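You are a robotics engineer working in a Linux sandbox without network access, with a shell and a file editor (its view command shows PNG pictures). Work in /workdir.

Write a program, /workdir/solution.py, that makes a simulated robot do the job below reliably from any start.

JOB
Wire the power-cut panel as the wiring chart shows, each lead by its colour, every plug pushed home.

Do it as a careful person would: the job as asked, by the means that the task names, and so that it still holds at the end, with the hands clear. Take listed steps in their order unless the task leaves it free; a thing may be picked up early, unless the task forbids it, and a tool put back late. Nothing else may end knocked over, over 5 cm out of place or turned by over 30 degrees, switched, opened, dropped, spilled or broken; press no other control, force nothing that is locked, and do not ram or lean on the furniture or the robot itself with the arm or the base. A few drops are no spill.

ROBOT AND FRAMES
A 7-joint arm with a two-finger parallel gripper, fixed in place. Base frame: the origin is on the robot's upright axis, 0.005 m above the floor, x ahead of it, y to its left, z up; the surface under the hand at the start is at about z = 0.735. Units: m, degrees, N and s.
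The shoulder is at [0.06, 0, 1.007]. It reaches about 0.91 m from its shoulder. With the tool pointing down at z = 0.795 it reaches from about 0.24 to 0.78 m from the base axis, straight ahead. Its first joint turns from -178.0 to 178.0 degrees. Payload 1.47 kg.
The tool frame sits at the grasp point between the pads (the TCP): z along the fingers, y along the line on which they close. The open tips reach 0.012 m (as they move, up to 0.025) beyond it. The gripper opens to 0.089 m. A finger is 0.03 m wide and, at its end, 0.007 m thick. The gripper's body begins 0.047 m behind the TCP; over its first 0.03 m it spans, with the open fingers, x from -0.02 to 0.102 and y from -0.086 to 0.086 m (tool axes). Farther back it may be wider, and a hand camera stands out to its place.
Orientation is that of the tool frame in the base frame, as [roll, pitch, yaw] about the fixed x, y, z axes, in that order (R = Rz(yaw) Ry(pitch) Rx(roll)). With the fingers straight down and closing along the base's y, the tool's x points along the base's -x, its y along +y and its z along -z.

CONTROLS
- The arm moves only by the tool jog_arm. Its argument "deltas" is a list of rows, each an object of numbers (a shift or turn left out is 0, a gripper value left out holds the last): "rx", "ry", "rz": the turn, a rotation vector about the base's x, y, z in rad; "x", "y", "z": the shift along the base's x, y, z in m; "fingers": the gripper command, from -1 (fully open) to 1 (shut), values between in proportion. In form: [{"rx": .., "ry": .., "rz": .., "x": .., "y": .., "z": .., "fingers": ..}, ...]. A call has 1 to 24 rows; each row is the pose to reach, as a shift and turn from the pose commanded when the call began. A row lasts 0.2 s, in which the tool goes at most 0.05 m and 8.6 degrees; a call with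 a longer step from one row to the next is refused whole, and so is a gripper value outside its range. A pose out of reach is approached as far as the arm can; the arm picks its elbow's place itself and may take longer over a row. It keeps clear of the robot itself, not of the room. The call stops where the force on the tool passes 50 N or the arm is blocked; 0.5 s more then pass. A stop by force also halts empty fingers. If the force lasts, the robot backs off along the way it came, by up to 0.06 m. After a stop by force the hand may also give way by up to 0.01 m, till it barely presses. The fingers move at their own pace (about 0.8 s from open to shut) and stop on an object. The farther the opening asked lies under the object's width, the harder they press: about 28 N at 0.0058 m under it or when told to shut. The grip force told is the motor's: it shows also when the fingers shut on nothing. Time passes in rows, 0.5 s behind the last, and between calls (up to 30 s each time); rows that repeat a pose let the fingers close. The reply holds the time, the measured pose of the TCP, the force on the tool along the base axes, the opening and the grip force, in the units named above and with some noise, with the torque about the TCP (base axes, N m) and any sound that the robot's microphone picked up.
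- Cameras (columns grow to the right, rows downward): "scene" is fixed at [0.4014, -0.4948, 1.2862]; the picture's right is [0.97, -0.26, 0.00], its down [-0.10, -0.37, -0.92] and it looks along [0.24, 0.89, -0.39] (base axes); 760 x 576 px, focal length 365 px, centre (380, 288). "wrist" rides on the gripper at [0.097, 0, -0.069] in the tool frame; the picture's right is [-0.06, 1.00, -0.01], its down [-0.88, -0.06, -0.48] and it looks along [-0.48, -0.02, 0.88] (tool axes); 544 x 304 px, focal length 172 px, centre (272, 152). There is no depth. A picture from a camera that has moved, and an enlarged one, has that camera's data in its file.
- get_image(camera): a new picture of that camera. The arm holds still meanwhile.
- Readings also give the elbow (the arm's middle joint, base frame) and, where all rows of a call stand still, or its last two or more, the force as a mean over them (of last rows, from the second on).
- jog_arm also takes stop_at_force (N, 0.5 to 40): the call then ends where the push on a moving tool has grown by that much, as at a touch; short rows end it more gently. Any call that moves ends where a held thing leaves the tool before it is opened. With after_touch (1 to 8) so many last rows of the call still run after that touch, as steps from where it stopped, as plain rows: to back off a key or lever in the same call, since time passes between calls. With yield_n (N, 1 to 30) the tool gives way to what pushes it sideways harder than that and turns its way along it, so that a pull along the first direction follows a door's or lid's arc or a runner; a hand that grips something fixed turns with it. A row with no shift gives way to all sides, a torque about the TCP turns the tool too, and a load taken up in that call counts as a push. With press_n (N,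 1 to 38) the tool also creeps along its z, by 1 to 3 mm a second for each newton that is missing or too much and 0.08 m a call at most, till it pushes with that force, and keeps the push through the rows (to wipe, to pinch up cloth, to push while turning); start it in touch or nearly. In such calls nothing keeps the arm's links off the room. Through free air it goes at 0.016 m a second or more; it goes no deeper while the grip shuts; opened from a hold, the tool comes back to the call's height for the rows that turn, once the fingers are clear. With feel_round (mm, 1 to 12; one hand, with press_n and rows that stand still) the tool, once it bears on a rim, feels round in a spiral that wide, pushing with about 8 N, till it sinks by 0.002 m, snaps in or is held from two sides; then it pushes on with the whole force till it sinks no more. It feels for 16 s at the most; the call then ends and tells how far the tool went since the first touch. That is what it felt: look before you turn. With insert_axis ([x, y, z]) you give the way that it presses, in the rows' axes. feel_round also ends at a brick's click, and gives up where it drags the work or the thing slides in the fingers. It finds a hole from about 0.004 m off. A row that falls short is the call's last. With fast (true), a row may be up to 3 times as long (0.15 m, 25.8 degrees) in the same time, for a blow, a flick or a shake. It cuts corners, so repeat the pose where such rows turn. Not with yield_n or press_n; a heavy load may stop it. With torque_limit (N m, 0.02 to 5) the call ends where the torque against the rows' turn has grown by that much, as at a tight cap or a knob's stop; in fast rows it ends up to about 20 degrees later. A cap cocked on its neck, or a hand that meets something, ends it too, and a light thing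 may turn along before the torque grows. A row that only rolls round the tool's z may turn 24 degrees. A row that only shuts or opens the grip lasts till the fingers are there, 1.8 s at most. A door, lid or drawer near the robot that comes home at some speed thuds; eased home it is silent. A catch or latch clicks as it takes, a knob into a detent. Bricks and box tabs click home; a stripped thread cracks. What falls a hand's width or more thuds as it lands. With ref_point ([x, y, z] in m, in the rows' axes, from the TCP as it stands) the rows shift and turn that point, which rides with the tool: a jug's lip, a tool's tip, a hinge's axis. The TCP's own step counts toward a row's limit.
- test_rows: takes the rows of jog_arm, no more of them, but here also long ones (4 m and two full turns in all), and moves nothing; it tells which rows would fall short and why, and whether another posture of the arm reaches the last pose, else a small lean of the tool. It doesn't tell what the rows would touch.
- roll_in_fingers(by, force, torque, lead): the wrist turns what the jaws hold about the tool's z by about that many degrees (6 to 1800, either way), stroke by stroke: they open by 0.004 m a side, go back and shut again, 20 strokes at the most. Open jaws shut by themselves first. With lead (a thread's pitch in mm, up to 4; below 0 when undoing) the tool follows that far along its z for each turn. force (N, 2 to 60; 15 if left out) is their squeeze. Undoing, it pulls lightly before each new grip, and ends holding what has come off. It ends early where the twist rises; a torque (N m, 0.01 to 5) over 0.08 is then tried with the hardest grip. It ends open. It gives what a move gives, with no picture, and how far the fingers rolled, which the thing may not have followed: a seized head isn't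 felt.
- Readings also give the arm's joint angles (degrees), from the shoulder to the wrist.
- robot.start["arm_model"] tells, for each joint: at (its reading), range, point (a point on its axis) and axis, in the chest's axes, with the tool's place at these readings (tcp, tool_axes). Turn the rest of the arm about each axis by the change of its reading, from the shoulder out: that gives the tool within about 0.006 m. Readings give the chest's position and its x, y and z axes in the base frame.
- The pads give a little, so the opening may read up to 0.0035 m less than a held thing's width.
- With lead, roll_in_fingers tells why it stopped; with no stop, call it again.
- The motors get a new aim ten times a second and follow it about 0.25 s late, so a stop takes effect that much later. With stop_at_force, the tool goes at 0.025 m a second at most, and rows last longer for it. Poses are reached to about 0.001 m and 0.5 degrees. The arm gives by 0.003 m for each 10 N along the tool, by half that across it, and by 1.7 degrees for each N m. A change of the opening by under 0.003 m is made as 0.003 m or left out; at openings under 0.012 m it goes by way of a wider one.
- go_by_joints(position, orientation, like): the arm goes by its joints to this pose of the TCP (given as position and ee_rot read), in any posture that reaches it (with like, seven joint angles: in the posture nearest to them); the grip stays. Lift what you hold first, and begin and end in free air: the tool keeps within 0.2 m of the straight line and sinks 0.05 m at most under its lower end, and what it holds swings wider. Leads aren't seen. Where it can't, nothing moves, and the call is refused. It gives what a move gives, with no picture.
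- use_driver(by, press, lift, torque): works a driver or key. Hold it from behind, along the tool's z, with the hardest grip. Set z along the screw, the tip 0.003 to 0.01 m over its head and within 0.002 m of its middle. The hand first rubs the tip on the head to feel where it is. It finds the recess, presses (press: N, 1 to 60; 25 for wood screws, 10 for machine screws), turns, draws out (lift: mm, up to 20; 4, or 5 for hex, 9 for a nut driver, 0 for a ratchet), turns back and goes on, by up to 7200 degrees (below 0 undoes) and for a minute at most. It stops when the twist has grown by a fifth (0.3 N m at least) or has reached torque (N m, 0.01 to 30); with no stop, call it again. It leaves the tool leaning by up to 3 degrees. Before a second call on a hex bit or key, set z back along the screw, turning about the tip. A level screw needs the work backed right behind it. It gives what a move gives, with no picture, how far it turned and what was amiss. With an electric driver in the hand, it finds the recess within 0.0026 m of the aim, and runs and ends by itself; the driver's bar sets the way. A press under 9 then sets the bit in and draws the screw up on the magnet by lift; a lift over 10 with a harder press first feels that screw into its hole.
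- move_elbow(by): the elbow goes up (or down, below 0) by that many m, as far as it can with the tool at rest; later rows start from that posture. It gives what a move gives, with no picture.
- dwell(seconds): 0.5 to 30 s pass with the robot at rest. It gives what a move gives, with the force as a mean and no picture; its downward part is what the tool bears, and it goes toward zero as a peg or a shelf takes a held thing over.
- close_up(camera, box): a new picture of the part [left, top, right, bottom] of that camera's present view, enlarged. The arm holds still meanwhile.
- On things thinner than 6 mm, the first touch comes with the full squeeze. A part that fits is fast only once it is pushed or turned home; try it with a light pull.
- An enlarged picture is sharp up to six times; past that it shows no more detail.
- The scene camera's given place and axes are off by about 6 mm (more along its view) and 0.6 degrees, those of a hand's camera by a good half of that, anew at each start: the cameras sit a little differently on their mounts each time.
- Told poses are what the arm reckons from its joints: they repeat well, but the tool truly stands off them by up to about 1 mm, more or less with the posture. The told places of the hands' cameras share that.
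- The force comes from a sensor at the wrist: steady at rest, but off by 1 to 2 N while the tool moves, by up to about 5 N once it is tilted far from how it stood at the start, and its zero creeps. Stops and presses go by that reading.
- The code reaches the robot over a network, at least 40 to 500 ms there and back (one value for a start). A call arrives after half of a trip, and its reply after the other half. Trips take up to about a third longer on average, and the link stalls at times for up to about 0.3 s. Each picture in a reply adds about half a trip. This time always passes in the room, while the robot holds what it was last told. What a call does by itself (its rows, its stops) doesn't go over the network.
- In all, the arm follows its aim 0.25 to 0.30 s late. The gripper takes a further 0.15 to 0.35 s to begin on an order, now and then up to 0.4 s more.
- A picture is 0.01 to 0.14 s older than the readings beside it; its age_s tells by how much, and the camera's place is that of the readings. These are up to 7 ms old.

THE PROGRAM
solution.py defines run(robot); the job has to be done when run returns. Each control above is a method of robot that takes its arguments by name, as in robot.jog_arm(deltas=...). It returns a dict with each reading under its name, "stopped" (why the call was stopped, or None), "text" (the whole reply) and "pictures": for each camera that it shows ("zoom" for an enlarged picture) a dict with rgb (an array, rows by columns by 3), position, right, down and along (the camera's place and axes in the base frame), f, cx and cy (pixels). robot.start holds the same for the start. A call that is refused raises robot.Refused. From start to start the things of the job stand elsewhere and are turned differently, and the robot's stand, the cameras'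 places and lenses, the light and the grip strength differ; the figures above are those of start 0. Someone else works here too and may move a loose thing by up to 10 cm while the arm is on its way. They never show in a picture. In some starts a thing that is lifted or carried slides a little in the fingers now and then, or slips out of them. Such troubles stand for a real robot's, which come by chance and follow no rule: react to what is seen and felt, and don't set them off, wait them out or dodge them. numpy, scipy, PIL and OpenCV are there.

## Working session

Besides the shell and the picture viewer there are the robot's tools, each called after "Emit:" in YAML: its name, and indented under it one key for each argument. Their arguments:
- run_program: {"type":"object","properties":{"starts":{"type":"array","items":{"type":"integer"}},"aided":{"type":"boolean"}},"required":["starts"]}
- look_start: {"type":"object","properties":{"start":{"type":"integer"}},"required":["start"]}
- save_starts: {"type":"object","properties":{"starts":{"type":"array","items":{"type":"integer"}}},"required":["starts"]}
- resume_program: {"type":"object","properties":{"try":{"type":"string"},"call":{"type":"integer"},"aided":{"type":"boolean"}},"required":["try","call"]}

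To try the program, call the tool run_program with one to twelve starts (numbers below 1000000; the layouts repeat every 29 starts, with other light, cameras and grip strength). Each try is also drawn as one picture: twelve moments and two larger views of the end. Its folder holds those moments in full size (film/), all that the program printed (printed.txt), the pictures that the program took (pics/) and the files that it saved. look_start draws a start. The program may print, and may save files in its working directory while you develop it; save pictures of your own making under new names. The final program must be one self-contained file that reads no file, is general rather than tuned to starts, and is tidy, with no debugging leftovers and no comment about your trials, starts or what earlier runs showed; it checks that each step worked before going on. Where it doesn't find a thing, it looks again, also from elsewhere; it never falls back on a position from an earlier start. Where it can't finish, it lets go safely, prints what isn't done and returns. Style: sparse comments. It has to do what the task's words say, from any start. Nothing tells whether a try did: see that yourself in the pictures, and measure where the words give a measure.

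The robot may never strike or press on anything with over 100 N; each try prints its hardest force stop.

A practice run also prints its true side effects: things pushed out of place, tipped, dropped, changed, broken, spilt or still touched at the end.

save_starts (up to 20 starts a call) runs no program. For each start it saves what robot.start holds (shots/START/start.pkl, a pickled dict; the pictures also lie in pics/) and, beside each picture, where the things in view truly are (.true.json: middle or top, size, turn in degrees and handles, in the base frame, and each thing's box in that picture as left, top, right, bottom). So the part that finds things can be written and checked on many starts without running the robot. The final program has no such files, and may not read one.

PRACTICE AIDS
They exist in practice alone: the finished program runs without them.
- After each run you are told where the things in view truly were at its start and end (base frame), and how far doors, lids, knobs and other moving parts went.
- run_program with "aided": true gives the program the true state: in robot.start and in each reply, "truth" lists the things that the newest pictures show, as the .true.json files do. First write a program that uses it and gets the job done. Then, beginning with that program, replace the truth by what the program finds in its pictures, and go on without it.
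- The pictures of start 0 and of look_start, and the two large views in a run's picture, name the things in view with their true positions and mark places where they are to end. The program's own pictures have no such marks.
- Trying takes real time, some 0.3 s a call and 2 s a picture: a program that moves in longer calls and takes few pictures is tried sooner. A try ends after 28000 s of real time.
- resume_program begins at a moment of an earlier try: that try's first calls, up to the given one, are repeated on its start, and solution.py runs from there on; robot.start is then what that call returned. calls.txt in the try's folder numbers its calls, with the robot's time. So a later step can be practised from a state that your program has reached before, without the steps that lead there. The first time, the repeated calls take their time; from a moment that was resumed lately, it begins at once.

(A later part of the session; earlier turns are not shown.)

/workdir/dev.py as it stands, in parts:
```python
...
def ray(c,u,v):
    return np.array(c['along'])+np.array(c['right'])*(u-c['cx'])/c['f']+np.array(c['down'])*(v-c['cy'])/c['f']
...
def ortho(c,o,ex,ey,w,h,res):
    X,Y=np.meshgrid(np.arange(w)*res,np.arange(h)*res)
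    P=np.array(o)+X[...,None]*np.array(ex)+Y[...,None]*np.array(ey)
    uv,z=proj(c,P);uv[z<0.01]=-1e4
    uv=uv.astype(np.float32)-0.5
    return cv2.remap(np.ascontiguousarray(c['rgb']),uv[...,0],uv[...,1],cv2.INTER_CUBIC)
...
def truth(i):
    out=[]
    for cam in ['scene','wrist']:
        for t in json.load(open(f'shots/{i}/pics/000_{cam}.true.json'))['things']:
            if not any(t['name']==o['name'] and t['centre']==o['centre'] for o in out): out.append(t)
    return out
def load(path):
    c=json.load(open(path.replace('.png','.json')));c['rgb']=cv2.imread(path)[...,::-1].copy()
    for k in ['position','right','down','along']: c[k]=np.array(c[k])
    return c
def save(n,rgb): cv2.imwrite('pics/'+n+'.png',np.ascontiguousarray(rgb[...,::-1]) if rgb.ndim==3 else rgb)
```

```bash
cd /workdir && ls runs/004_start0; head -30 runs/004_start0/printed.txt | cut -c1-300; python3 - <<'E'
from dev import *
L=pickle.load(open('runs/004_start0/log.pkl','rb'))
def grid(ims,n):
    ims=list(ims)
    while len(ims)%n: ims.append(ims[0]*0)
    return np.vstack([np.hstack(ims[i:i+n]) for i in range(0,len(ims),n)])
save('m1',grid([c['rgb'] for c in L if c['tag'] in('pf','p')],3))
save('m2',grid([L[0]['rgb'],L[1]['rgb']]+[c['rgb'] for c in L if c['tag'] in('z')],3))
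E
```

```text
calls.txt
film
film.png
log.pkl
pics
printed.txt
solution.py
t: 2.6 | position: [0.3052, 0.3349, 0.9843] | ee_rot: [-179.7, -30.0, 58.7] | wrist_force: [-0.5, 0.2, 0.5] | torque: [-0.07, -0.08, -0.05] | opening: 0.0888 | grip_force: 0.0 | joint angles: [11.3, -38.1, 40.0, 150.5, 48.3, 38.1, -41.1]
taken ['stopped', 'text', 'taken', 'truth', 'pictures']
t: 7.2 | position: [0.0403, 0.5158, 0.8084] | ee_rot: [179.7, -49.8, 59.1] | wrist_force: [-0.9, 0.4, 0.6] | torque: [-0.1, -0.11, -0.13] | opening: 0.0888 | grip_force: 0.1 | joint angles: [66.8, 19.0, 33.5, 135.2, -112.4, 40.5, 138.2]
t: 9.4 | position: [0.0925, 0.5001, 0.8223] | ee_rot: [179.7, -45.2, 94.1] | wrist_force: [-1.1, 0.2, 0.6] | torque: [-0.05, -0.18, -0.13] | opening: 0.0888 | grip_force: 0.1 | joint angles: [34.6, 19.8, 47.5, 130.8, -173.6, 8.2, 153.8]
t: 12.7 | position: [0.0018, 0.5532, 0.8223] | ee_rot: [-179.6, -44.9, 23.8] | wrist_force: [-0.8, 0.6, 0.1] | torque: [-0.1, -0.1, -0.1] | opening: 0.0888 | grip_force: 0.0 | joint angles: [80.4, 34.0, 35.4, 109.3, -73.6, 69.0, 133.5]
t: 15.2 | position: [0.0525, 0.5346, 0.8616] | ee_rot: [179.9, -30.0, 59.2] | wrist_force: [-1.0, -0.1, 0.1] | torque: [0.0, -0.17, -0.07] | opening: 0.0888 | grip_force: 0.1 | joint angles: [51.8, 14.2, 41.9, 129.1, -63.7, 27.7, 86.3]
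t: 17.4 | position: [0.1861, 0.4276, 0.8086] | ee_rot: [179.8, -50.2, 59.3] | wrist_force: [-1.2, 0.2, 0.3] | torque: [-0.06, -0.16, -0.13] | opening: 0.0888 | grip_force: 0.0 | joint angles: [42.6, 6.1, 32.9, 148.7, -146.9, 27.4, 157.8]
t: 20.0 | position: [0.2381, 0.4122, 0.8222] | ee_rot: [180.0, -45.0, 94.1] | wrist_force: [-0.7, 0.5, 0.7] | torque: [-0.11, -0.16, -0.1] | opening: 0.0888 | grip_force: 0.2 | joint angles: [-17.3, 37.7, 70.6, 133.7, -175.7, -2.1, 120.8]
t: 23.2 | position: [0.1469, 0.467, 0.8216] | ee_rot: [179.7, -44.9, 24.0] | wrist_force: [-0.5, 0.7, 0.1] | torque: [-0.1, -0.08, -0.09] | opening: 0.0888 | grip_force: 0.1 | joint angles: [30.1, 29.0, 67.5, 134.9, -90.5, 66.2, 135.4]
t: 25.7 | position: [0.1974, 0.4471, 0.8619] | ee_rot: [-179.8, -30.2, 58.8] | wrist_force: [-0.8, -0.2, -0.1] | torque: [0.03, -0.14, -0.06] | opening: 0.0888 | grip_force: 0.0 | joint angles: [-20.3, 26.0, 91.3, 143.4, -83.8, 28.4, 79.3]
t: 28.2 | position: [0.3577, 0.3242, 0.8084] | ee_rot: [-179.6, -49.7, 58.8] | wrist_force: [-0.9, 0.4, 0.8] | torque: [-0.12, -0.1, -0.12] | opening: 0.0888 | grip_force: 0.0 | joint angles: [-48.5, 49.8, 75.6, 148.1, -156.8, 22.7, 100.4]
t: 30.5 | position: [0.4091, 0.3096, 0.8217] | ee_rot: [179.8, -45.2, 94.2] | wrist_force: [-1.0, 0.1, 0.8] | torque: [-0.07, -0.17, -0.12] | opening: 0.0888 | grip_force: 0.2 | joint angles: [-25.6, 44.9, 49.4, 114.7, -152.8, -27.7, 74.1]
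t: 33.8 | position: [0.3196, 0.3632, 0.8221] | ee_rot: [179.9, -44.7, 24.0] | wrist_force: [-0.6, 0.2, -0.1] | torque: [-0.05, -0.1, -0.05] | opening: 0.0888 | grip_force: 0.1 | joint angles: [-26.5, 41.6, 88.3, 150.8, -115.7, 61.3, 121.3]
t: 36.3 | position: [0.3694, 0.3449, 0.8623] | ee_rot: [-179.7, -30.4, 59.0] | wrist_force: [-0.7, 0.1, 0.1] | torque: [-0.01, -0.13, -0.06] | opening: 0.0888 | grip_force: 0.0 | joint angles: [-49.8, 48.3, 90.2, 144.3, -87.7, 32.3, 45.8]
t: 38.7 | position: [0.5028, 0.2367, 0.8076] | ee_rot: [179.7, -49.5, 59.1] | wrist_force: [-0.9, 0.1, 0.4] | torque: [-0.05, -0.12, -0.1] | opening: 0.0888 | grip_force: 0.1 | joint angles: [-60.2, 66.6, 66.5, 132.4, -122.3, 10.0, 39.7]
t: 41.1 | position: [0.5546, 0.2217, 0.8227] | ee_rot: [179.7, -45.2, 94.3] | wrist_force: [-0.8, 0.2, 0.7] | torque: [-0.08, -0.16, -0.09] | opening: 0.0888 | grip_force: 0.0 | joint angles: [-3.3, 54.0, 9.0, 77.8, -134.6, -59.7, 60.2]
t: 44.6 | position: [0.4647, 0.2756, 0.8219] | ee_rot: [-179.6, -45.1, 23.7] | wrist_force: [-0.2, 0.5, 0.0] | torque: [-0.08, -0.06, -0.06] | opening: 0.0888 | grip_force: 0.1 | joint angles: [29.8, 19.0, 15.9, 152.2, 30.0, -38.6, -12.7]
t: 47.1 | position: [0.5154, 0.2567, 0.8612] | ee_rot: [179.8, -29.9, 59.1] | wrist_force: [-0.5, 0.2, 0.3] | torque: [-0.05, -0.09, -0.04] | opening: 0.0888 | grip_force: 0.1 | joint angles: [-48.9, 30.6, 71.0, 135.5, -37.4, 13.4, -10.6]
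2.50 times; it has an f, cx and cy of its own ['stopped', 'text', '2.50 times; it has an f, cx and cy of its own', 'truth', 'pictures']
t: 48.4 | position: [0.5148, 0.2571, 0.8812] | ee_rot: [179.8, -29.9, 59.1] | wrist_force: [-0.6, 0.4, 0.1] | torque: [-0.06, -0.11, -0.06] | opening: 0.0888 | grip_force: 0.0 | joint angles: [-53.7, 30.3, 77.1, 135.2, -35.3, 16.6, -11.6]
t: 52.2 | position: [0.2724, 0.4418, 0.8795] | ee_rot: [179.7, -30.0, -23.2] | wrist_force: [0.2, 0.5, -0.4] | torque: [-0.11, 0.03, -0.03] | opening: 0.0888 | grip_force: 0.1 | joint angles: [21.2, 27.1, 62.4, 114.7, -55.3, 74.4, 132.9]
t: 54.1 | position: [0.2721, 0.4418, 0.7813] | ee_rot: [-179.9, -30.1, -23.0] | wrist_force: [0.2, 0.3, -0.2] | mean force: [0.29, 0.44, -0.52] | torque: [-0.08, 0.02, -0.02] | opening: 0.0308 | grip_force: 0.1 | joint angles: [28.0, 38.6, 53.5, 116.4, -67.4, 69.4, 143.1]
t: 56.3 | position: [0.2909, 0.4345, 0.7817] | ee_rot: [-179.6, 0.0, -23.1] | wrist_force: [0.0, 0.6, 0.1] | torque: [-0.08, 0.01, -0.01] | opening: 0.0308 | grip_force: 0.0 | joint angles: [1.7, 43.8, 64.6, 120.0, -53.1, 51.5, 120.8]
t: 57.9 | position: [0.2904, 0.4346, 0.8798] | ee_rot: [-179.5, -0.1, -23.1] | wrist_force: [0.0, 0.3, 0.1] | torque: [-0.04, 0.0, -0.01] | opening: 0.0308 | grip_force: 0.0 | joint angles: [-7.7, 35.9, 78.7, 117.6, -41.2, 61.0, 114.2]
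t: 62.8 | position: [0.4154, 0.3447, 0.88] | ee_rot: [179.5, -29.9, 129.5] | wrist_force: [-0.4, 0.5, 0.7] | torque: [-0.07, -0.13, -0.01] | opening: 0.0308 | grip_force: 0.1 | joint angles: [-38.2, 81.9, 95.1, 115.4, -56.6, 72.6, -55.2]
t: 64.6 | position: [0.4166, 0.3452, 0.7797] | ee_rot: [-179.7, -29.9, 128.6] | wrist_force: [-0.2, 0.3, 0.6] | mean force: [-0.16, 0.45, 0.23] | torque: [-0.05, -0.1, -0.01] | opening: 0.0308 | grip_force: 0.0 | joint angles: [-37.4, 87.5, 83.8, 116.2, -65.5, 65.4, -56.9]
t: 66.7 | position: [0.4039, 0.3601, 0.7799] | ee_rot: [180.0, -0.1, 128.8] | wrist_force: [0.1, 0.3, 0.0] | torque: [-0.04, 0.01, 0.01] | opening: 0.0308 | grip_force: 0.1 | joint angles: [-21.4, 69.8, 81.7, 116.1, -74.9, 74.0, -37.7]
t: 68.2 | position: [0.4036, 0.3603, 0.8806] | ee_rot: [179.8, -0.3, 128.9] | wrist_force: [0.0, -0.2, 0.1] | torque: [0.03, 0.0, -0.01] | opening: 0.0308 | grip_force: 0.1 | joint angles: [-24.0, 64.2, 93.2, 113.1, -64.9, 82.5, -40.6]
t: 72.7 | position: [0.4134, 0.236, 0.8806] | ee_rot: [-179.9, -29.6, -5.8] | wrist_force: [0.1, 0.4, -0.4] | torque: [-0.09, -0.02, -0.04] | opening: 0.0308 | grip_force: 0.1 | joint angles: [-58.9, 45.2, 106.2, 146.1, -83.7, 65.2, 104.4]
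t: 74.5 | position: [0.4122, 0.2362, 0.7813] | ee_rot: [179.9, -30.1, -5.8] | wrist_force: [-0.1, 0.1, 0.0] | mean force: [0.11, 0.42, -0.44] | torque: [-0.04, -0.01, 0.0] | opening: 0.0308 | grip_force: 0.0 | joint angles: [-42.3, 43.9, 81.7, 146.4, -100.9, 58.8, 118.6]
```

View /workdir/pics/m1.png

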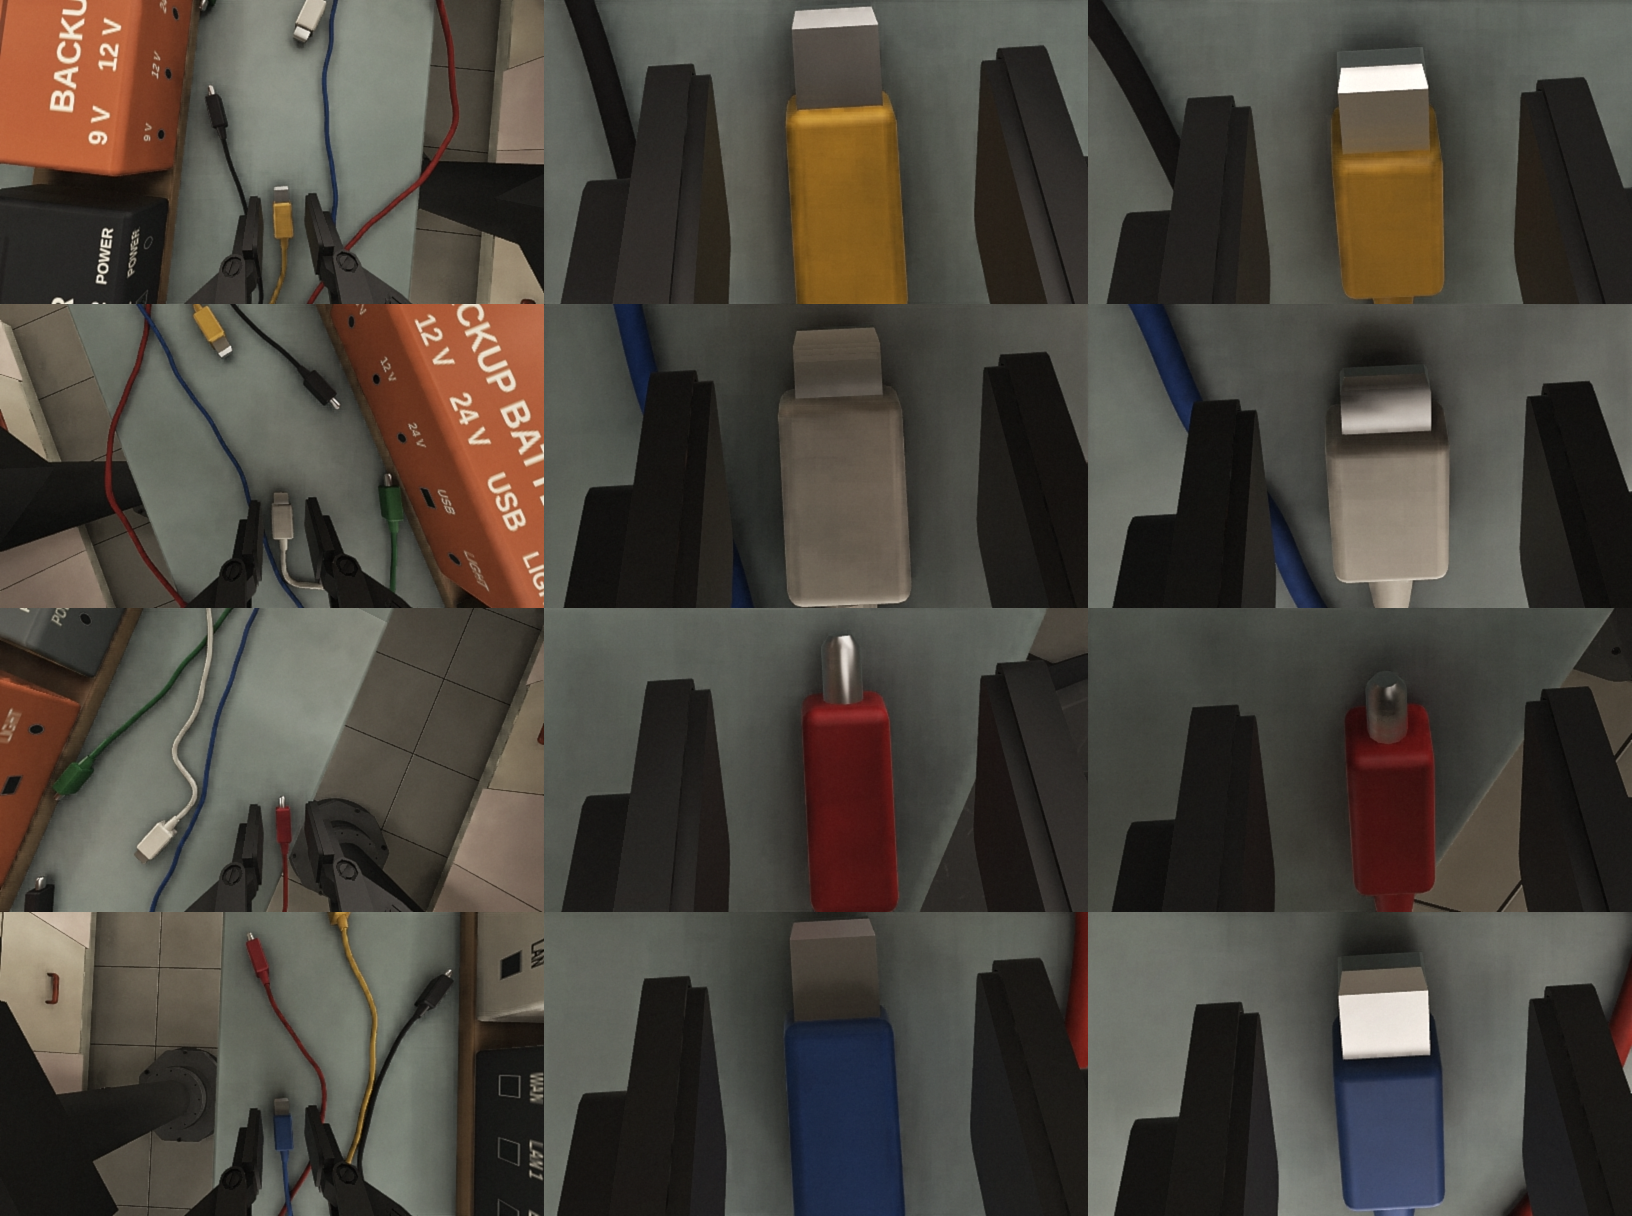

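View /workdir/pics/m2.png

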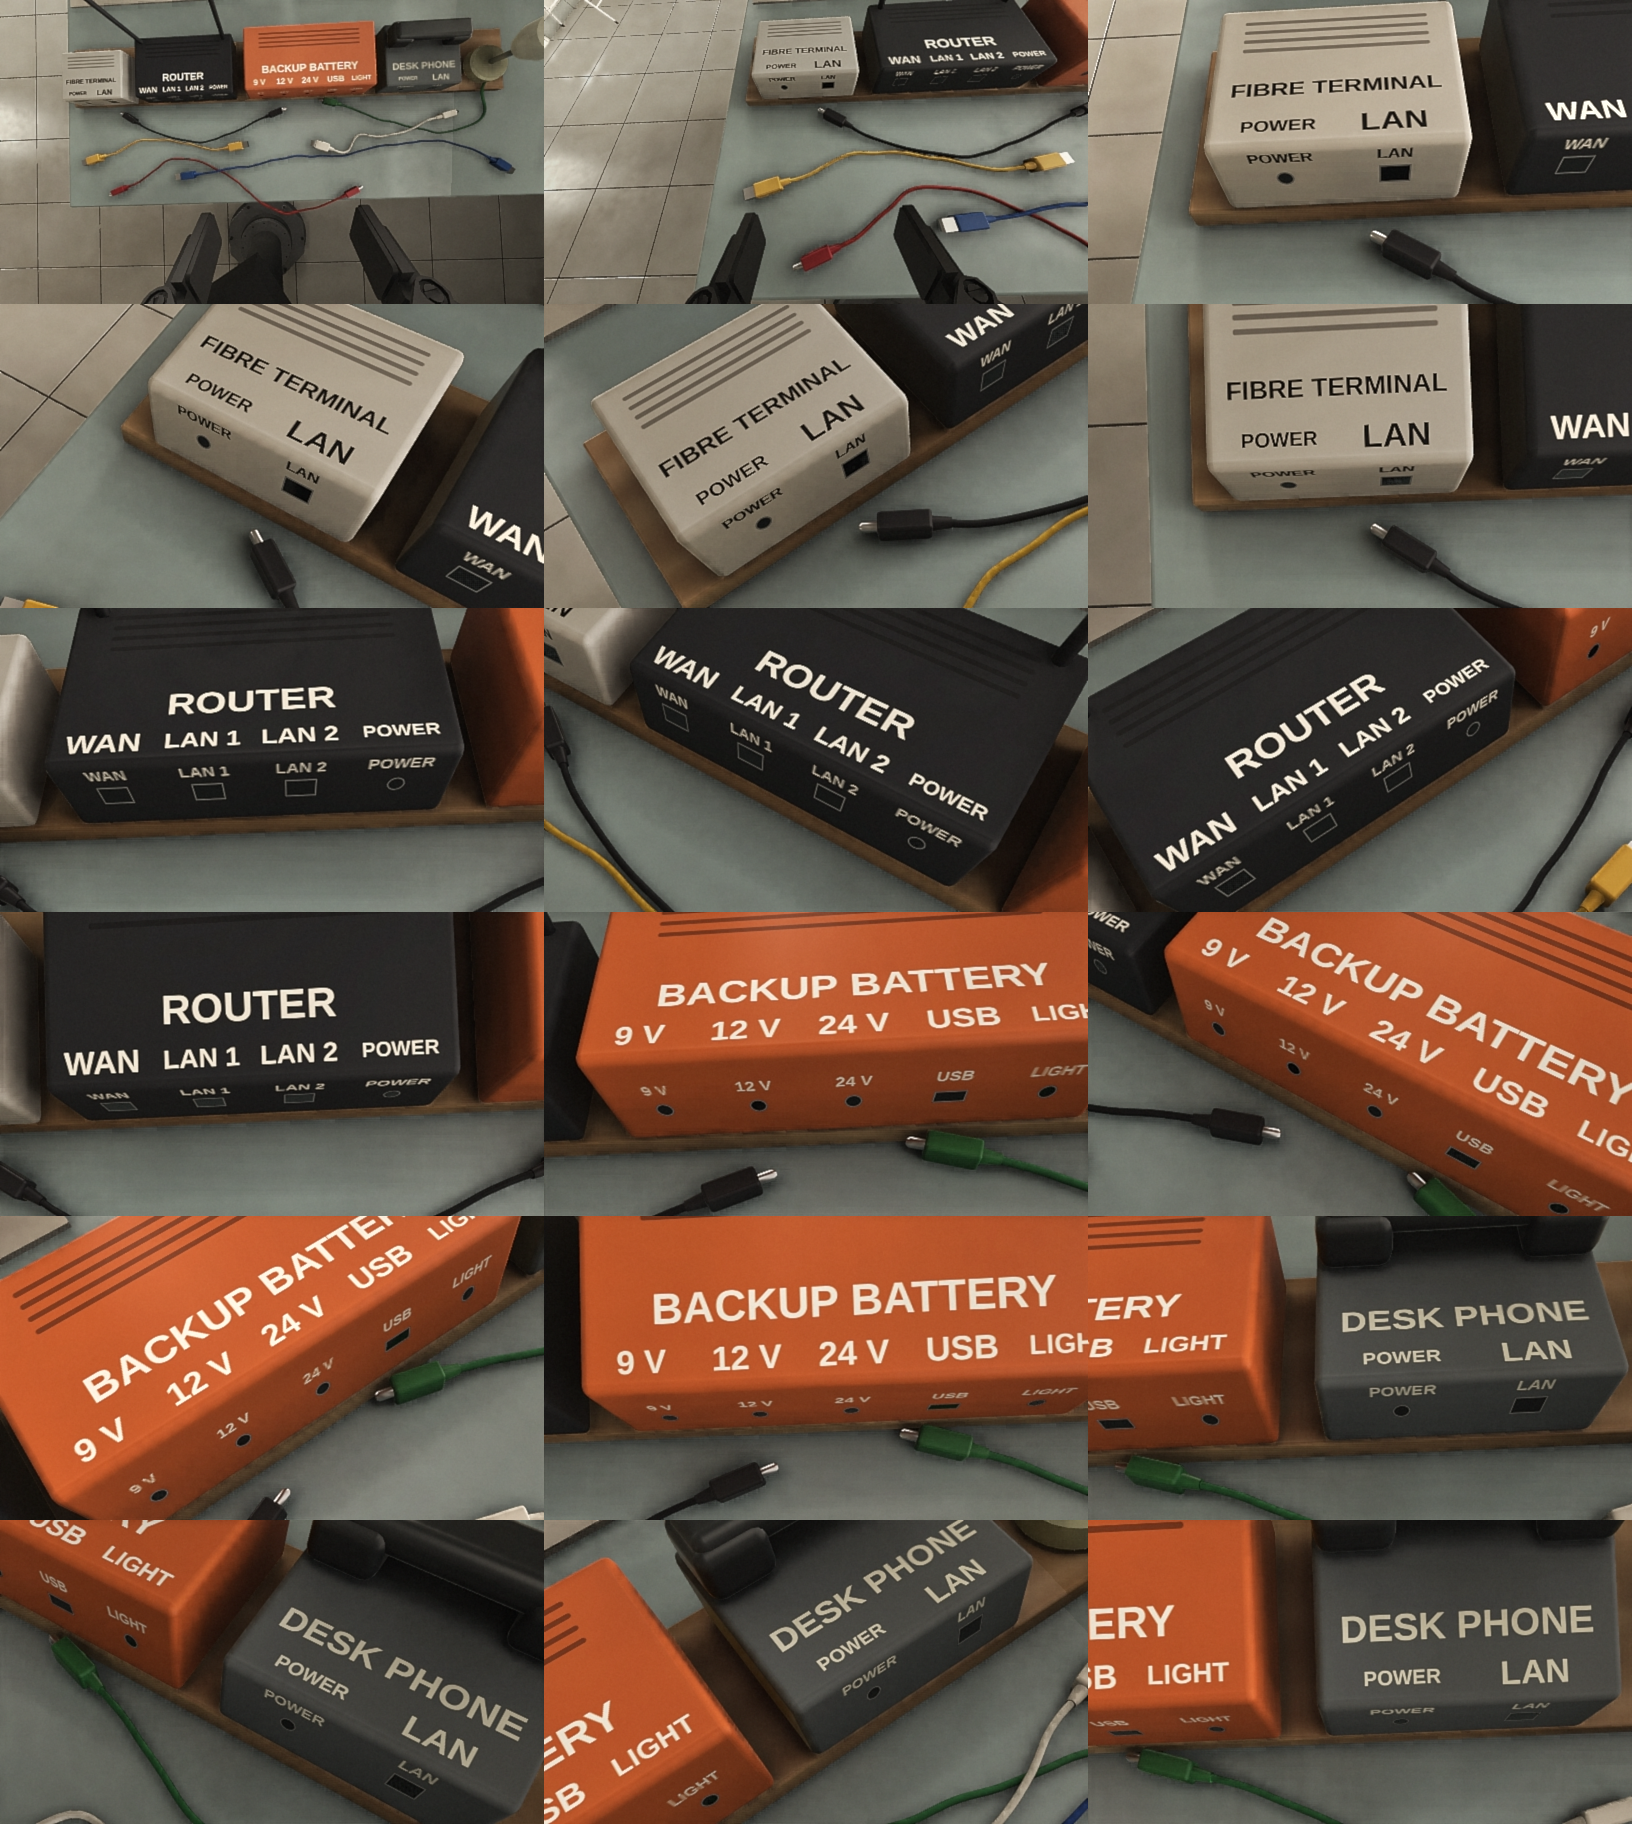

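View /workdir/runs/004_start0/film.png

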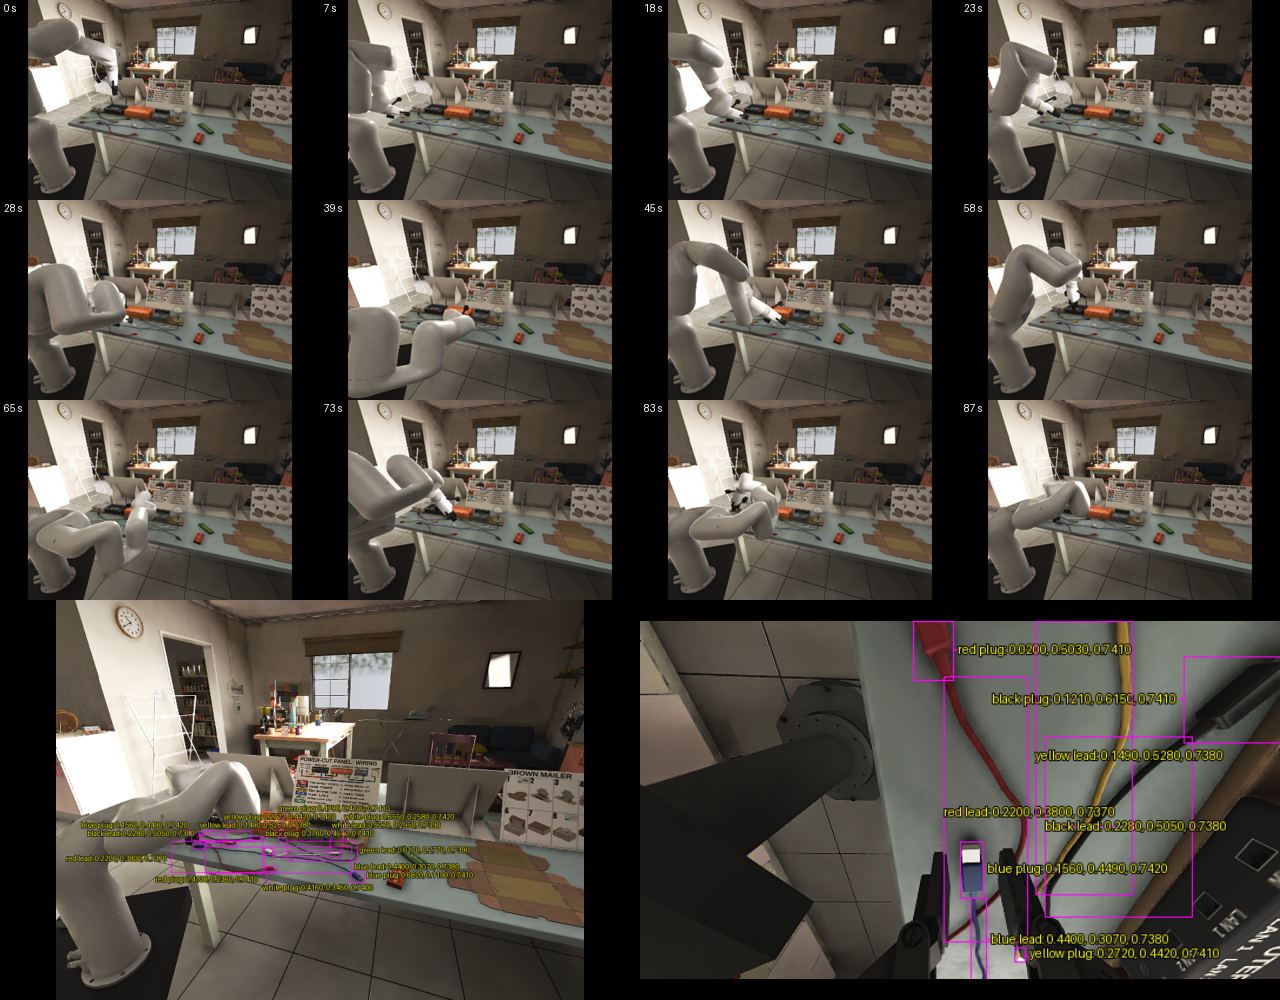

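```bash
cd /workdir && cat >> dev.py <<'E'
def grid(ims,n):
    ims=list(ims)
    while len(ims)%n: ims.append(ims[0]*0)
    return np.vstack([np.hstack(ims[i:i+n]) for i in range(0,len(ims),n)])
def hd(y): return np.array([np.cos(np.radians(y)),np.sin(np.radians(y)),0])
Z=np.array([0,0,1.])
E
cat > ba1.py <<'E'
from dev import *
from scipy.optimize import least_squares
L=[c for c in pickle.load(open('runs/004_start0/log.pkl','rb')) if c['tag'] in('z','full')]
for c in L:
    c['R']=Ro.from_matrix(np.array([c['right'],c['down'],c['along']]).T).as_matrix();c['position']=np.array(c['position'])
    print(c['tR'].T@(c['position']-c['tp']),Ro.from_matrix(c['tR'].T@c['R']).as_rotvec(degrees=True),c['f'],c['cx'],c['cy']) if c['tag']=='z' else 0
sift=cv2.SIFT_create(contrastThreshold=0.02,enable_precise_upscale=True)
o=np.array([0.04,0.67,0.735]);u=hd(-31);n=hd(59)
res=0.0005
O=o+n*0.12-u*0.05+Z*0.055
for c in L:
    im=cv2.cvtColor(ortho(c,O,u,-n,1800,500,res),cv2.COLOR_RGB2GRAY)
    m=cv2.erode((im>0).astype(np.uint8),np.ones((15,15)))
    k,d=sift.detectAndCompute(im,m)
    p=np.array([x.pt for x in k]);P=O+p[:,:1]*res*u-p[:,1:]*res*n
    c['ray']=(P-c['position'])@c['R'];c['ray']/=np.linalg.norm(c['ray'],axis=1)[:,None];c['d']=d;c['p']=p;c['a']=np.array([x.angle for x in k])
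M=[]
for i,a in enumerate(L):
    for j,b in enumerate(L[:i]):
        if a['tag']!='z' or b['tag']!='z': continue
        for m,m2 in cv2.BFMatcher().knnMatch(a['d'],b['d'],2):
            if m.distance<0.7*m2.distance and np.linalg.norm(a['p'][m.queryIdx]-b['p'][m.trainIdx])<60:
                M.append((i,j,a['ray'][m.queryIdx],b['ray'][m.trainIdx]))
I=np.array([m[0] for m in M]);J=np.array([m[1] for m in M]);A=np.array([m[2] for m in M]);B=np.array([m[3] for m in M])
Rs=np.array([c['R'] for c in L]);Ps=np.array([c['position'] for c in L])
def f(x,pts=False):
    R=Rs@Ro.from_rotvec(x[3:6]).as_matrix();P=Ps+Rs@x[:3]
    k=[1+x[6],1+x[6],1]
    a=np.einsum('nij,nj->ni',R[I],A*k);b=np.einsum('nij,nj->ni',R[J],B*k)
    c=np.cross(a,b);nn=np.linalg.norm(c,axis=1)
    r=((P[J]-P[I])*c).sum(1)/nn
    if pts: return P[I]+a*((np.cross(P[J]-P[I],b)*c).sum(1)/nn**2)[:,None]
    return np.r_[r/0.0002,x[:3]/0.003,x[3:6]/0.006,x[6]/FP]
for FP in [0.02,1e-6]:
    print(len(M),np.median(abs(f(np.zeros(7))))*0.2)
    s=least_squares(f,np.zeros(7),loss='cauchy',x_scale=0.001)
    print(s.x*1000,np.median(abs(s.fun))*0.2,np.sqrt(np.diag(np.linalg.inv(s.jac.T@s.jac)))*1000)
r=s.fun[:len(M)]*0.2
for i,j in sorted(set(zip(I,J))):
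    k=(I==i)&(J==j)
    if k.sum()>20: print((i//2,j//2),k.sum(),np.round(np.median(r[k]),2),np.round(np.median(abs(r[k]-np.median(r[k]))),2),end=' ; ')
np.save('cal0.npy',s.x)
P=f(s.x,True)[abs(r)<0.3]
Q=np.c_[(P-o)@u,(P-o)@n,P[:,2]-0.735]
im=np.zeros((700,1600,3),np.uint8)
for q in Q:
    cv2.circle(im,(int(q[0]*2000+20),int(300-q[1]*2000)),1,(255,255,255));cv2.circle(im,(int(q[0]*2000+20),int(690-q[2]*4000)),1,(255,255,0))
for k in range(9): cv2.line(im,(0,690-k*40),(1600,690-k*40),(60,60,60))
save('m1',im)
E
python3 ba1.py | sed 's/np.int64//g'
```

```text
[ 0.095   0.0006 -0.0697] [-22.6948 -22.7938  91.5242] 428.7 277.0 340.0
[ 0.0948  0.0001 -0.0698] [-22.5534 -22.7407  91.4617] 428.7 186.2 332.5
[ 0.0953  0.0004 -0.0695] [-22.6073 -22.8556  91.4466] 428.7 366.5 324.0
[ 0.0949 -0.     -0.0698] [-22.6145 -22.8107  91.5145] 428.7 277.0 339.8
[ 0.0949 -0.     -0.0698] [-22.6384 -22.789   91.468 ] 428.7 276.0 338.2
[ 0.0952 -0.0003 -0.0691] [-22.6404 -22.763   91.6757] 428.7 184.2 334.5
[ 0.0948  0.0004 -0.0696] [-22.6068 -22.8123  91.4621] 428.7 366.5 325.2
[ 0.0948  0.0002 -0.0698] [-22.6686 -22.7071  91.4723] 428.7 276.0 339.2
[ 0.0946  0.0002 -0.0696] [-22.5903 -22.8061  91.4536] 428.7 276.7 341.7
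[ 0.0952  0.0002 -0.0698] [-22.6702 -22.7138  91.5424] 428.7 183.8 333.2
[ 0.0949  0.0005 -0.0698] [-22.5787 -22.8083  91.4715] 428.7 368.0 324.0
[ 0.0945  0.0001 -0.0699] [-22.6295 -22.6839  91.4922] 428.7 274.2 335.8
[ 0.0946  0.0003 -0.0698] [-22.5697 -22.7592  91.4702] 428.7 277.8 344.8
[ 0.0943  0.0004 -0.0698] [-22.5777 -22.8044  91.5059] 428.7 183.8 332.2
[ 0.0951  0.0003 -0.0697] [-22.6789 -22.7373  91.5003] 428.7 366.0 323.0
[ 0.0948  0.0007 -0.07  ] [-22.6192 -22.8217  91.5087] 428.7 278.0 340.2
4649 1.904417674329514
[-3.8463 -4.3582  2.849   0.1765 -1.1887 -3.5952  0.8196] 0.25669590437841255 [0.1096 0.1815 0.7731 1.0167 0.463  0.2532 4.9805]
4649 1.904417674329514
[-3.8454 -4.3293  2.7226  0.339  -1.1942 -3.5915  0.    ] 0.25817729520608146 [0.1095 0.0517 0.0842 0.2508 0.4616 0.2516 0.001 ]
((1), (0)) 172 -0.15 0.06 ; ((2), (0)) 177 0.1 0.06 ; ((2), (1)) 165 -0.06 0.04 ; ((3), (0)) 122 0.17 0.06 ; ((3), (1)) 112 0.05 0.09 ; ((3), (2)) 108 0.19 0.1 ; ((4), (0)) 24 -0.19 0.08 ; ((4), (1)) 23 -0.03 0.07 ; ((4), (2)) 25 -0.09 0.07 ; ((4), (3)) 21 0.03 0.13 ; ((5), (0)) 24 -0.87 0.05 ; ((5), (2)) 23 -0.82 0.01 ; ((5), (4)) 139 -0.4 0.11 ; ((6), (0)) 30 -0.92 0.08 ; ((6), (1)) 31 -0.81 0.03 ; ((6), (2)) 30 -0.82 0.04 ; ((6), (3)) 28 -0.72 0.05 ; ((6), (4)) 129 0.6 0.06 ; ((6), (5)) 116 -0.05 0.03 ; ((7), (0)) 28 -1.16 0.1 ; ((7), (1)) 22 -1.15 0.03 ; ((7), (2)) 25 -1.1 0.05 ; ((7), (3)) 23 -1.13 0.07 ; ((7), (4)) 124 0.21 0.16 ; ((7), (5)) 122 -0.02 0.05 ; ((7), (6)) 117 -0.08 0.09 ; ((9), (8)) 197 0.91 0.03 ; ((10), (8)) 173 -0.24 0.08 ; ((10), (9)) 164 0.73 0.05 ; ((11), (8)) 213 0.07 0.05 ; ((11), (9)) 185 0.24 0.05 ; ((11), (10)) 162 0.26 0.1 ; ((12), (8)) 57 0.13 0.03 ; ((12), (9)) 37 -0.69 0.03 ; ((12), (11)) 51 -0.02 0.05 ; ((13), (8)) 27 1.0 0.04 ; ((13),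 (11)) 26 0.74 0.05 ; ((13), (12)) 164 0.74 0.06 ; ((14), (8)) 44 0.93 0.04 ; ((14), (9)) 27 0.15 0.04 ; ((14), (11)) 41 1.03 0.07 ; ((14), (12)) 170 -1.27 0.14 ; ((14), (13)) 155 -0.02 0.04 ; ((15), (8)) 49 -0.06 0.06 ; ((15), (9)) 32 -0.92 0.04 ; ((15), (11)) 50 0.04 0.04 ; ((15), (12)) 172 -0.64 0.06 ; ((15), (13)) 174 -0.02 0.07 ; ((15), (14)) 174 -0.2 0.29 ; 
```

View /workdir/pics/m1.png

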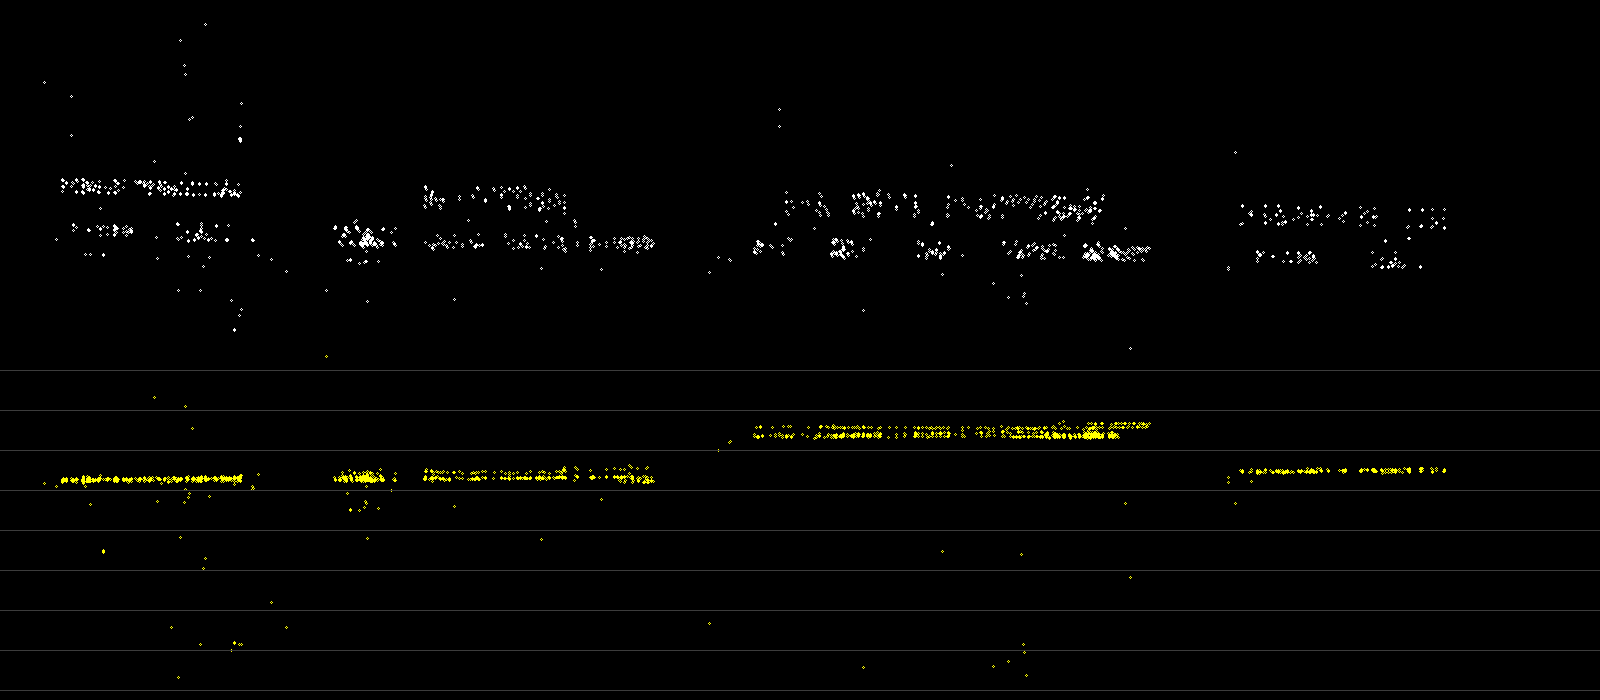

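```bash
cd /workdir && cat > g1.py <<'E'
from dev import *
L=[c for c in pickle.load(open('runs/004_start0/log.pkl','rb'))]
x=np.load('cal0.npy')
for c in L:
    R=Ro.from_matrix(np.array([c['right'],c['down'],c['along']]).T).as_matrix();c['position']=np.array(c['position'])+R@x[:3]
    R=R@Ro.from_rotvec(x[3:6]).as_matrix();c['right'],c['down'],c['along']=R.T
Zs=[c for c in L if c['tag']=='z']
def tri(obs):
    A=np.zeros((3,3));b=np.zeros(3)
    for i,u,v in obs:
        d=ray(Zs[i],u%544+.5,v%304+.5);d/=np.linalg.norm(d);M=np.eye(3)-np.outer(d,d);A+=M;b+=M@Zs[i]['position']
    return np.linalg.solve(A,b)
a=tri([(0,1286,178),(1,203.5,441.5),(2,763.5,522.5),(3,1288.5,485)])
b=tri([(8,758.5,1105),(9,1293.5,1068),(10,243,1440),(11,759.5,1414)])
c=tri([(12,1401.5,1410.5),(13,288.5,1724),(14,874,1692),(15,1400.5,1721)])
print(a,b,c,np.degrees(np.arctan2(*(c-a)[1::-1])),np.degrees(np.arctan2(*(b-a)[1::-1])))
u=(c-a)*[1,1,0];u/=np.linalg.norm(u);n=np.cross(Z,u)
if __name__=='__main__':
    ims=[]
    for k,x0 in [(0,-0.06),(4,0.07),(8,0.26),(12,0.46)]:
        im=ortho(Zs[k],a+u*x0+Z*0.035,u,-Z,1300,350,0.0002)
        for t in np.arange(-0.06,0.8,0.01):
            px=int(round((t-x0)/0.0002));cv2.line(im,(px,230),(px,240),(255,255,0));cv2.putText(im,str(int(round(t*1000))),(px-12,255),0,0.4,(255,255,0))
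        ims.append(im)
    save('m1',np.vstack(ims))
    ims=[]
    for (P,yaw,h),c in zip([([0.272,0.442,0.741],-23,.013),([0.416,0.345,0.74],129,.01),([0.413,0.236,0.741],-6,.012),([0.156,0.449,0.742],153,.013)],[c for c in L if c['tag']=='p'][::2]):
        d=hd(yaw);e=np.cross(Z,d)
        im=ortho(c,np.array(P)+Z*(h/2-0.002)-d*0.03+e*0.0125,d,-e,600,250,0.0001)
        for t in range(0,600,50):cv2.line(im,(t,120),(t,130),(255,255,0))
        ims.append(im)
    save('m2',grid(ims,2))
E
python3 g1.py; python3 - <<'E'
from dev import *
for i in range(29):
    print(i,' '.join(f"{t['name'][:3]}{[int(v*1000) for v in t['size']]}h{round((t['foot_top_z'][1]-t['foot_top_z'][0])*1000)}t{t.get('tilt')}".replace(' ','') for t in truth(i) if 'plug' in t['name'] and t['name'][:3] in ('yel','blu','whi')))
E
```

```text
[0.0874 0.6678 0.7695] [0.406  0.4663 0.7693] [0.588  0.3517 0.7706] -32.27636404762171 -32.31632233283747
0 yel[15,13,51]h13t90 yel[15,13,51]h13t90 blu[15,13,51]h16t87 blu[15,13,51]h13t90 whi[17,10,47]h10t90 whi[12,12,48]h14t88
1 yel[15,13,51]h13t90 yel[15,13,51]h13t90 blu[15,13,51]h13t90 blu[15,13,51]h13t90 whi[17,10,47]h10t90 whi[12,12,48]h12t90
2 yel[15,13,51]h13t90 yel[15,13,51]h13t90 blu[15,13,51]h13t90 blu[15,13,51]h13t90 whi[17,10,47]h10t90 whi[12,12,48]h12t90
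3 yel[15,13,51]h13t90 yel[15,13,51]h13t90 blu[15,13,51]h13t90 blu[15,13,51]h13t90 whi[17,10,47]h10t89 whi[12,12,48]h12t90
4 yel[15,13,51]h13t90 yel[15,13,51]h13t90 blu[15,13,51]h13t90 blu[15,13,51]h13t90 whi[17,10,47]h10t90 whi[12,12,48]h12t90
5 yel[15,13,51]h13t90 yel[15,13,51]h13t90 blu[15,13,51]h13t90 blu[15,13,51]h13t90 whi[17,10,47]h10t90 whi[12,12,48]h12t90
6 yel[15,13,51]h13t90 yel[15,13,51]h13t90 blu[15,13,51]h13t90 blu[15,13,51]h13t90 whi[17,10,47]h10t90 whi[12,12,48]h12t90
7 yel[15,13,51]h13t90 yel[15,13,51]h13t90 blu[15,13,51]h16t88 blu[15,13,51]h13t90 whi[17,10,47]h10t90 whi[12,12,48]h12t90
8 yel[15,13,51]h13t90 yel[15,13,51]h13t90 blu[15,13,51]h13t90 blu[15,13,51]h13t90 whi[17,10,47]h11t89 whi[12,12,48]h12t90
9 yel[15,13,51]h13t90 yel[15,13,51]h13t90 blu[15,13,51]h13t90 blu[15,13,51]h13t90 whi[17,10,47]h10t90 whi[12,12,48]h12t90
10 yel[15,13,51]h13t90 yel[15,13,51]h13t90 blu[15,13,51]h15t88 blu[15,13,51]h13t90 whi[17,10,47]h10t90 whi[12,12,48]h12t90
11 yel[15,13,51]h13t90 yel[15,13,51]h13t90 blu[15,13,51]h13t90 blu[15,13,51]h13t90 whi[17,10,47]h10t90 whi[12,12,48]h13t89
12 yel[15,13,51]h16t88 yel[15,13,51]h13t90 blu[15,13,51]h13t90 blu[15,13,51]h13t90 whi[17,10,47]h10t90 whi[12,12,48]h12t90
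13 yel[15,13,51]h13t90 yel[15,13,51]h13t90 blu[15,13,51]h13t90 blu[15,13,51]h13t90 whi[17,10,47]h17t90 whi[12,12,48]h13t90
14 yel[15,13,51]h13t90 yel[15,13,51]h13t90 blu[15,13,51]h13t90 blu[15,13,51]h13t90 whi[17,10,47]h10t90 whi[12,12,48]h12t90
15 yel[15,13,51]h13t90 yel[15,13,51]h14t88 blu[15,13,51]h13t90 blu[15,13,51]h13t90 whi[17,10,47]h10t90 whi[12,12,48]h12t90
16 yel[15,13,51]h13t90 yel[15,13,51]h13t90 blu[15,13,51]h13t90 blu[15,13,51]h13t90 whi[17,10,47]h10t90 whi[12,12,48]h12t90
17 yel[15,13,51]h13t90 yel[15,13,51]h13t90 blu[15,13,51]h13t90 blu[15,13,51]h13t90 whi[17,10,47]h10t90 whi[12,12,48]h12t90
18 yel[15,13,51]h13t90 yel[15,13,51]h13t90 blu[15,13,51]h13t90 blu[15,13,51]h13t90 whi[17,10,47]h10t90 whi[12,12,48]h12t90
19 yel[15,13,51]h13t90 yel[15,13,51]h13t90 blu[15,13,51]h13t90 blu[15,13,51]h13t90 whi[17,10,47]h10t90 whi[12,12,48]h13t90
20 yel[15,13,51]h13t90 yel[15,13,51]h13t90 blu[15,13,51]h13t90 blu[15,13,51]h13t90 whi[17,10,47]h10t90 whi[12,12,48]h12t90
21 yel[15,13,51]h13t90 yel[15,13,51]h13t90 blu[15,13,51]h13t90 blu[15,13,51]h16t86 whi[17,10,47]h10t90 whi[12,12,48]h13t90
22 yel[15,13,51]h13t90 yel[15,13,51]h13t90 blu[15,13,51]h13t90 blu[15,13,51]h14t88 whi[17,10,47]h13t86 whi[12,12,48]h12t90
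23 yel[15,13,51]h13t90 yel[15,13,51]h15t88 blu[15,13,51]h15t88 blu[15,13,51]h13t90 whi[17,10,47]h10t90 whi[12,12,48]h12t90
24 yel[15,13,51]h13t90 yel[15,13,51]h13t90 blu[15,13,51]h13t90 blu[15,13,51]h13t90 whi[17,10,47]h10t90 whi[12,12,48]h12t90
25 yel[15,13,51]h13t90 yel[15,13,51]h13t90 blu[15,13,51]h15t88 blu[15,13,51]h13t90 whi[17,10,47]h10t90 whi[12,12,48]h12t90
26 yel[15,13,51]h13t90 yel[15,13,51]h13t90 blu[15,13,51]h13t90 blu[15,13,51]h13t90 whi[17,10,47]h10t90 whi[12,12,48]h12t90
27 yel[15,13,51]h14t88 yel[15,13,51]h13t90 blu[15,13,51]h13t90 blu[15,13,51]h13t90 whi[17,10,47]h10t90 whi[12,12,48]h12t90
28 yel[15,13,51]h13t90 yel[15,13,51]h13t90 blu[15,13,51]h13t90 blu[15,13,51]h13t90 whi[17,10,47]h10t90 whi[12,12,48]h15t86
```

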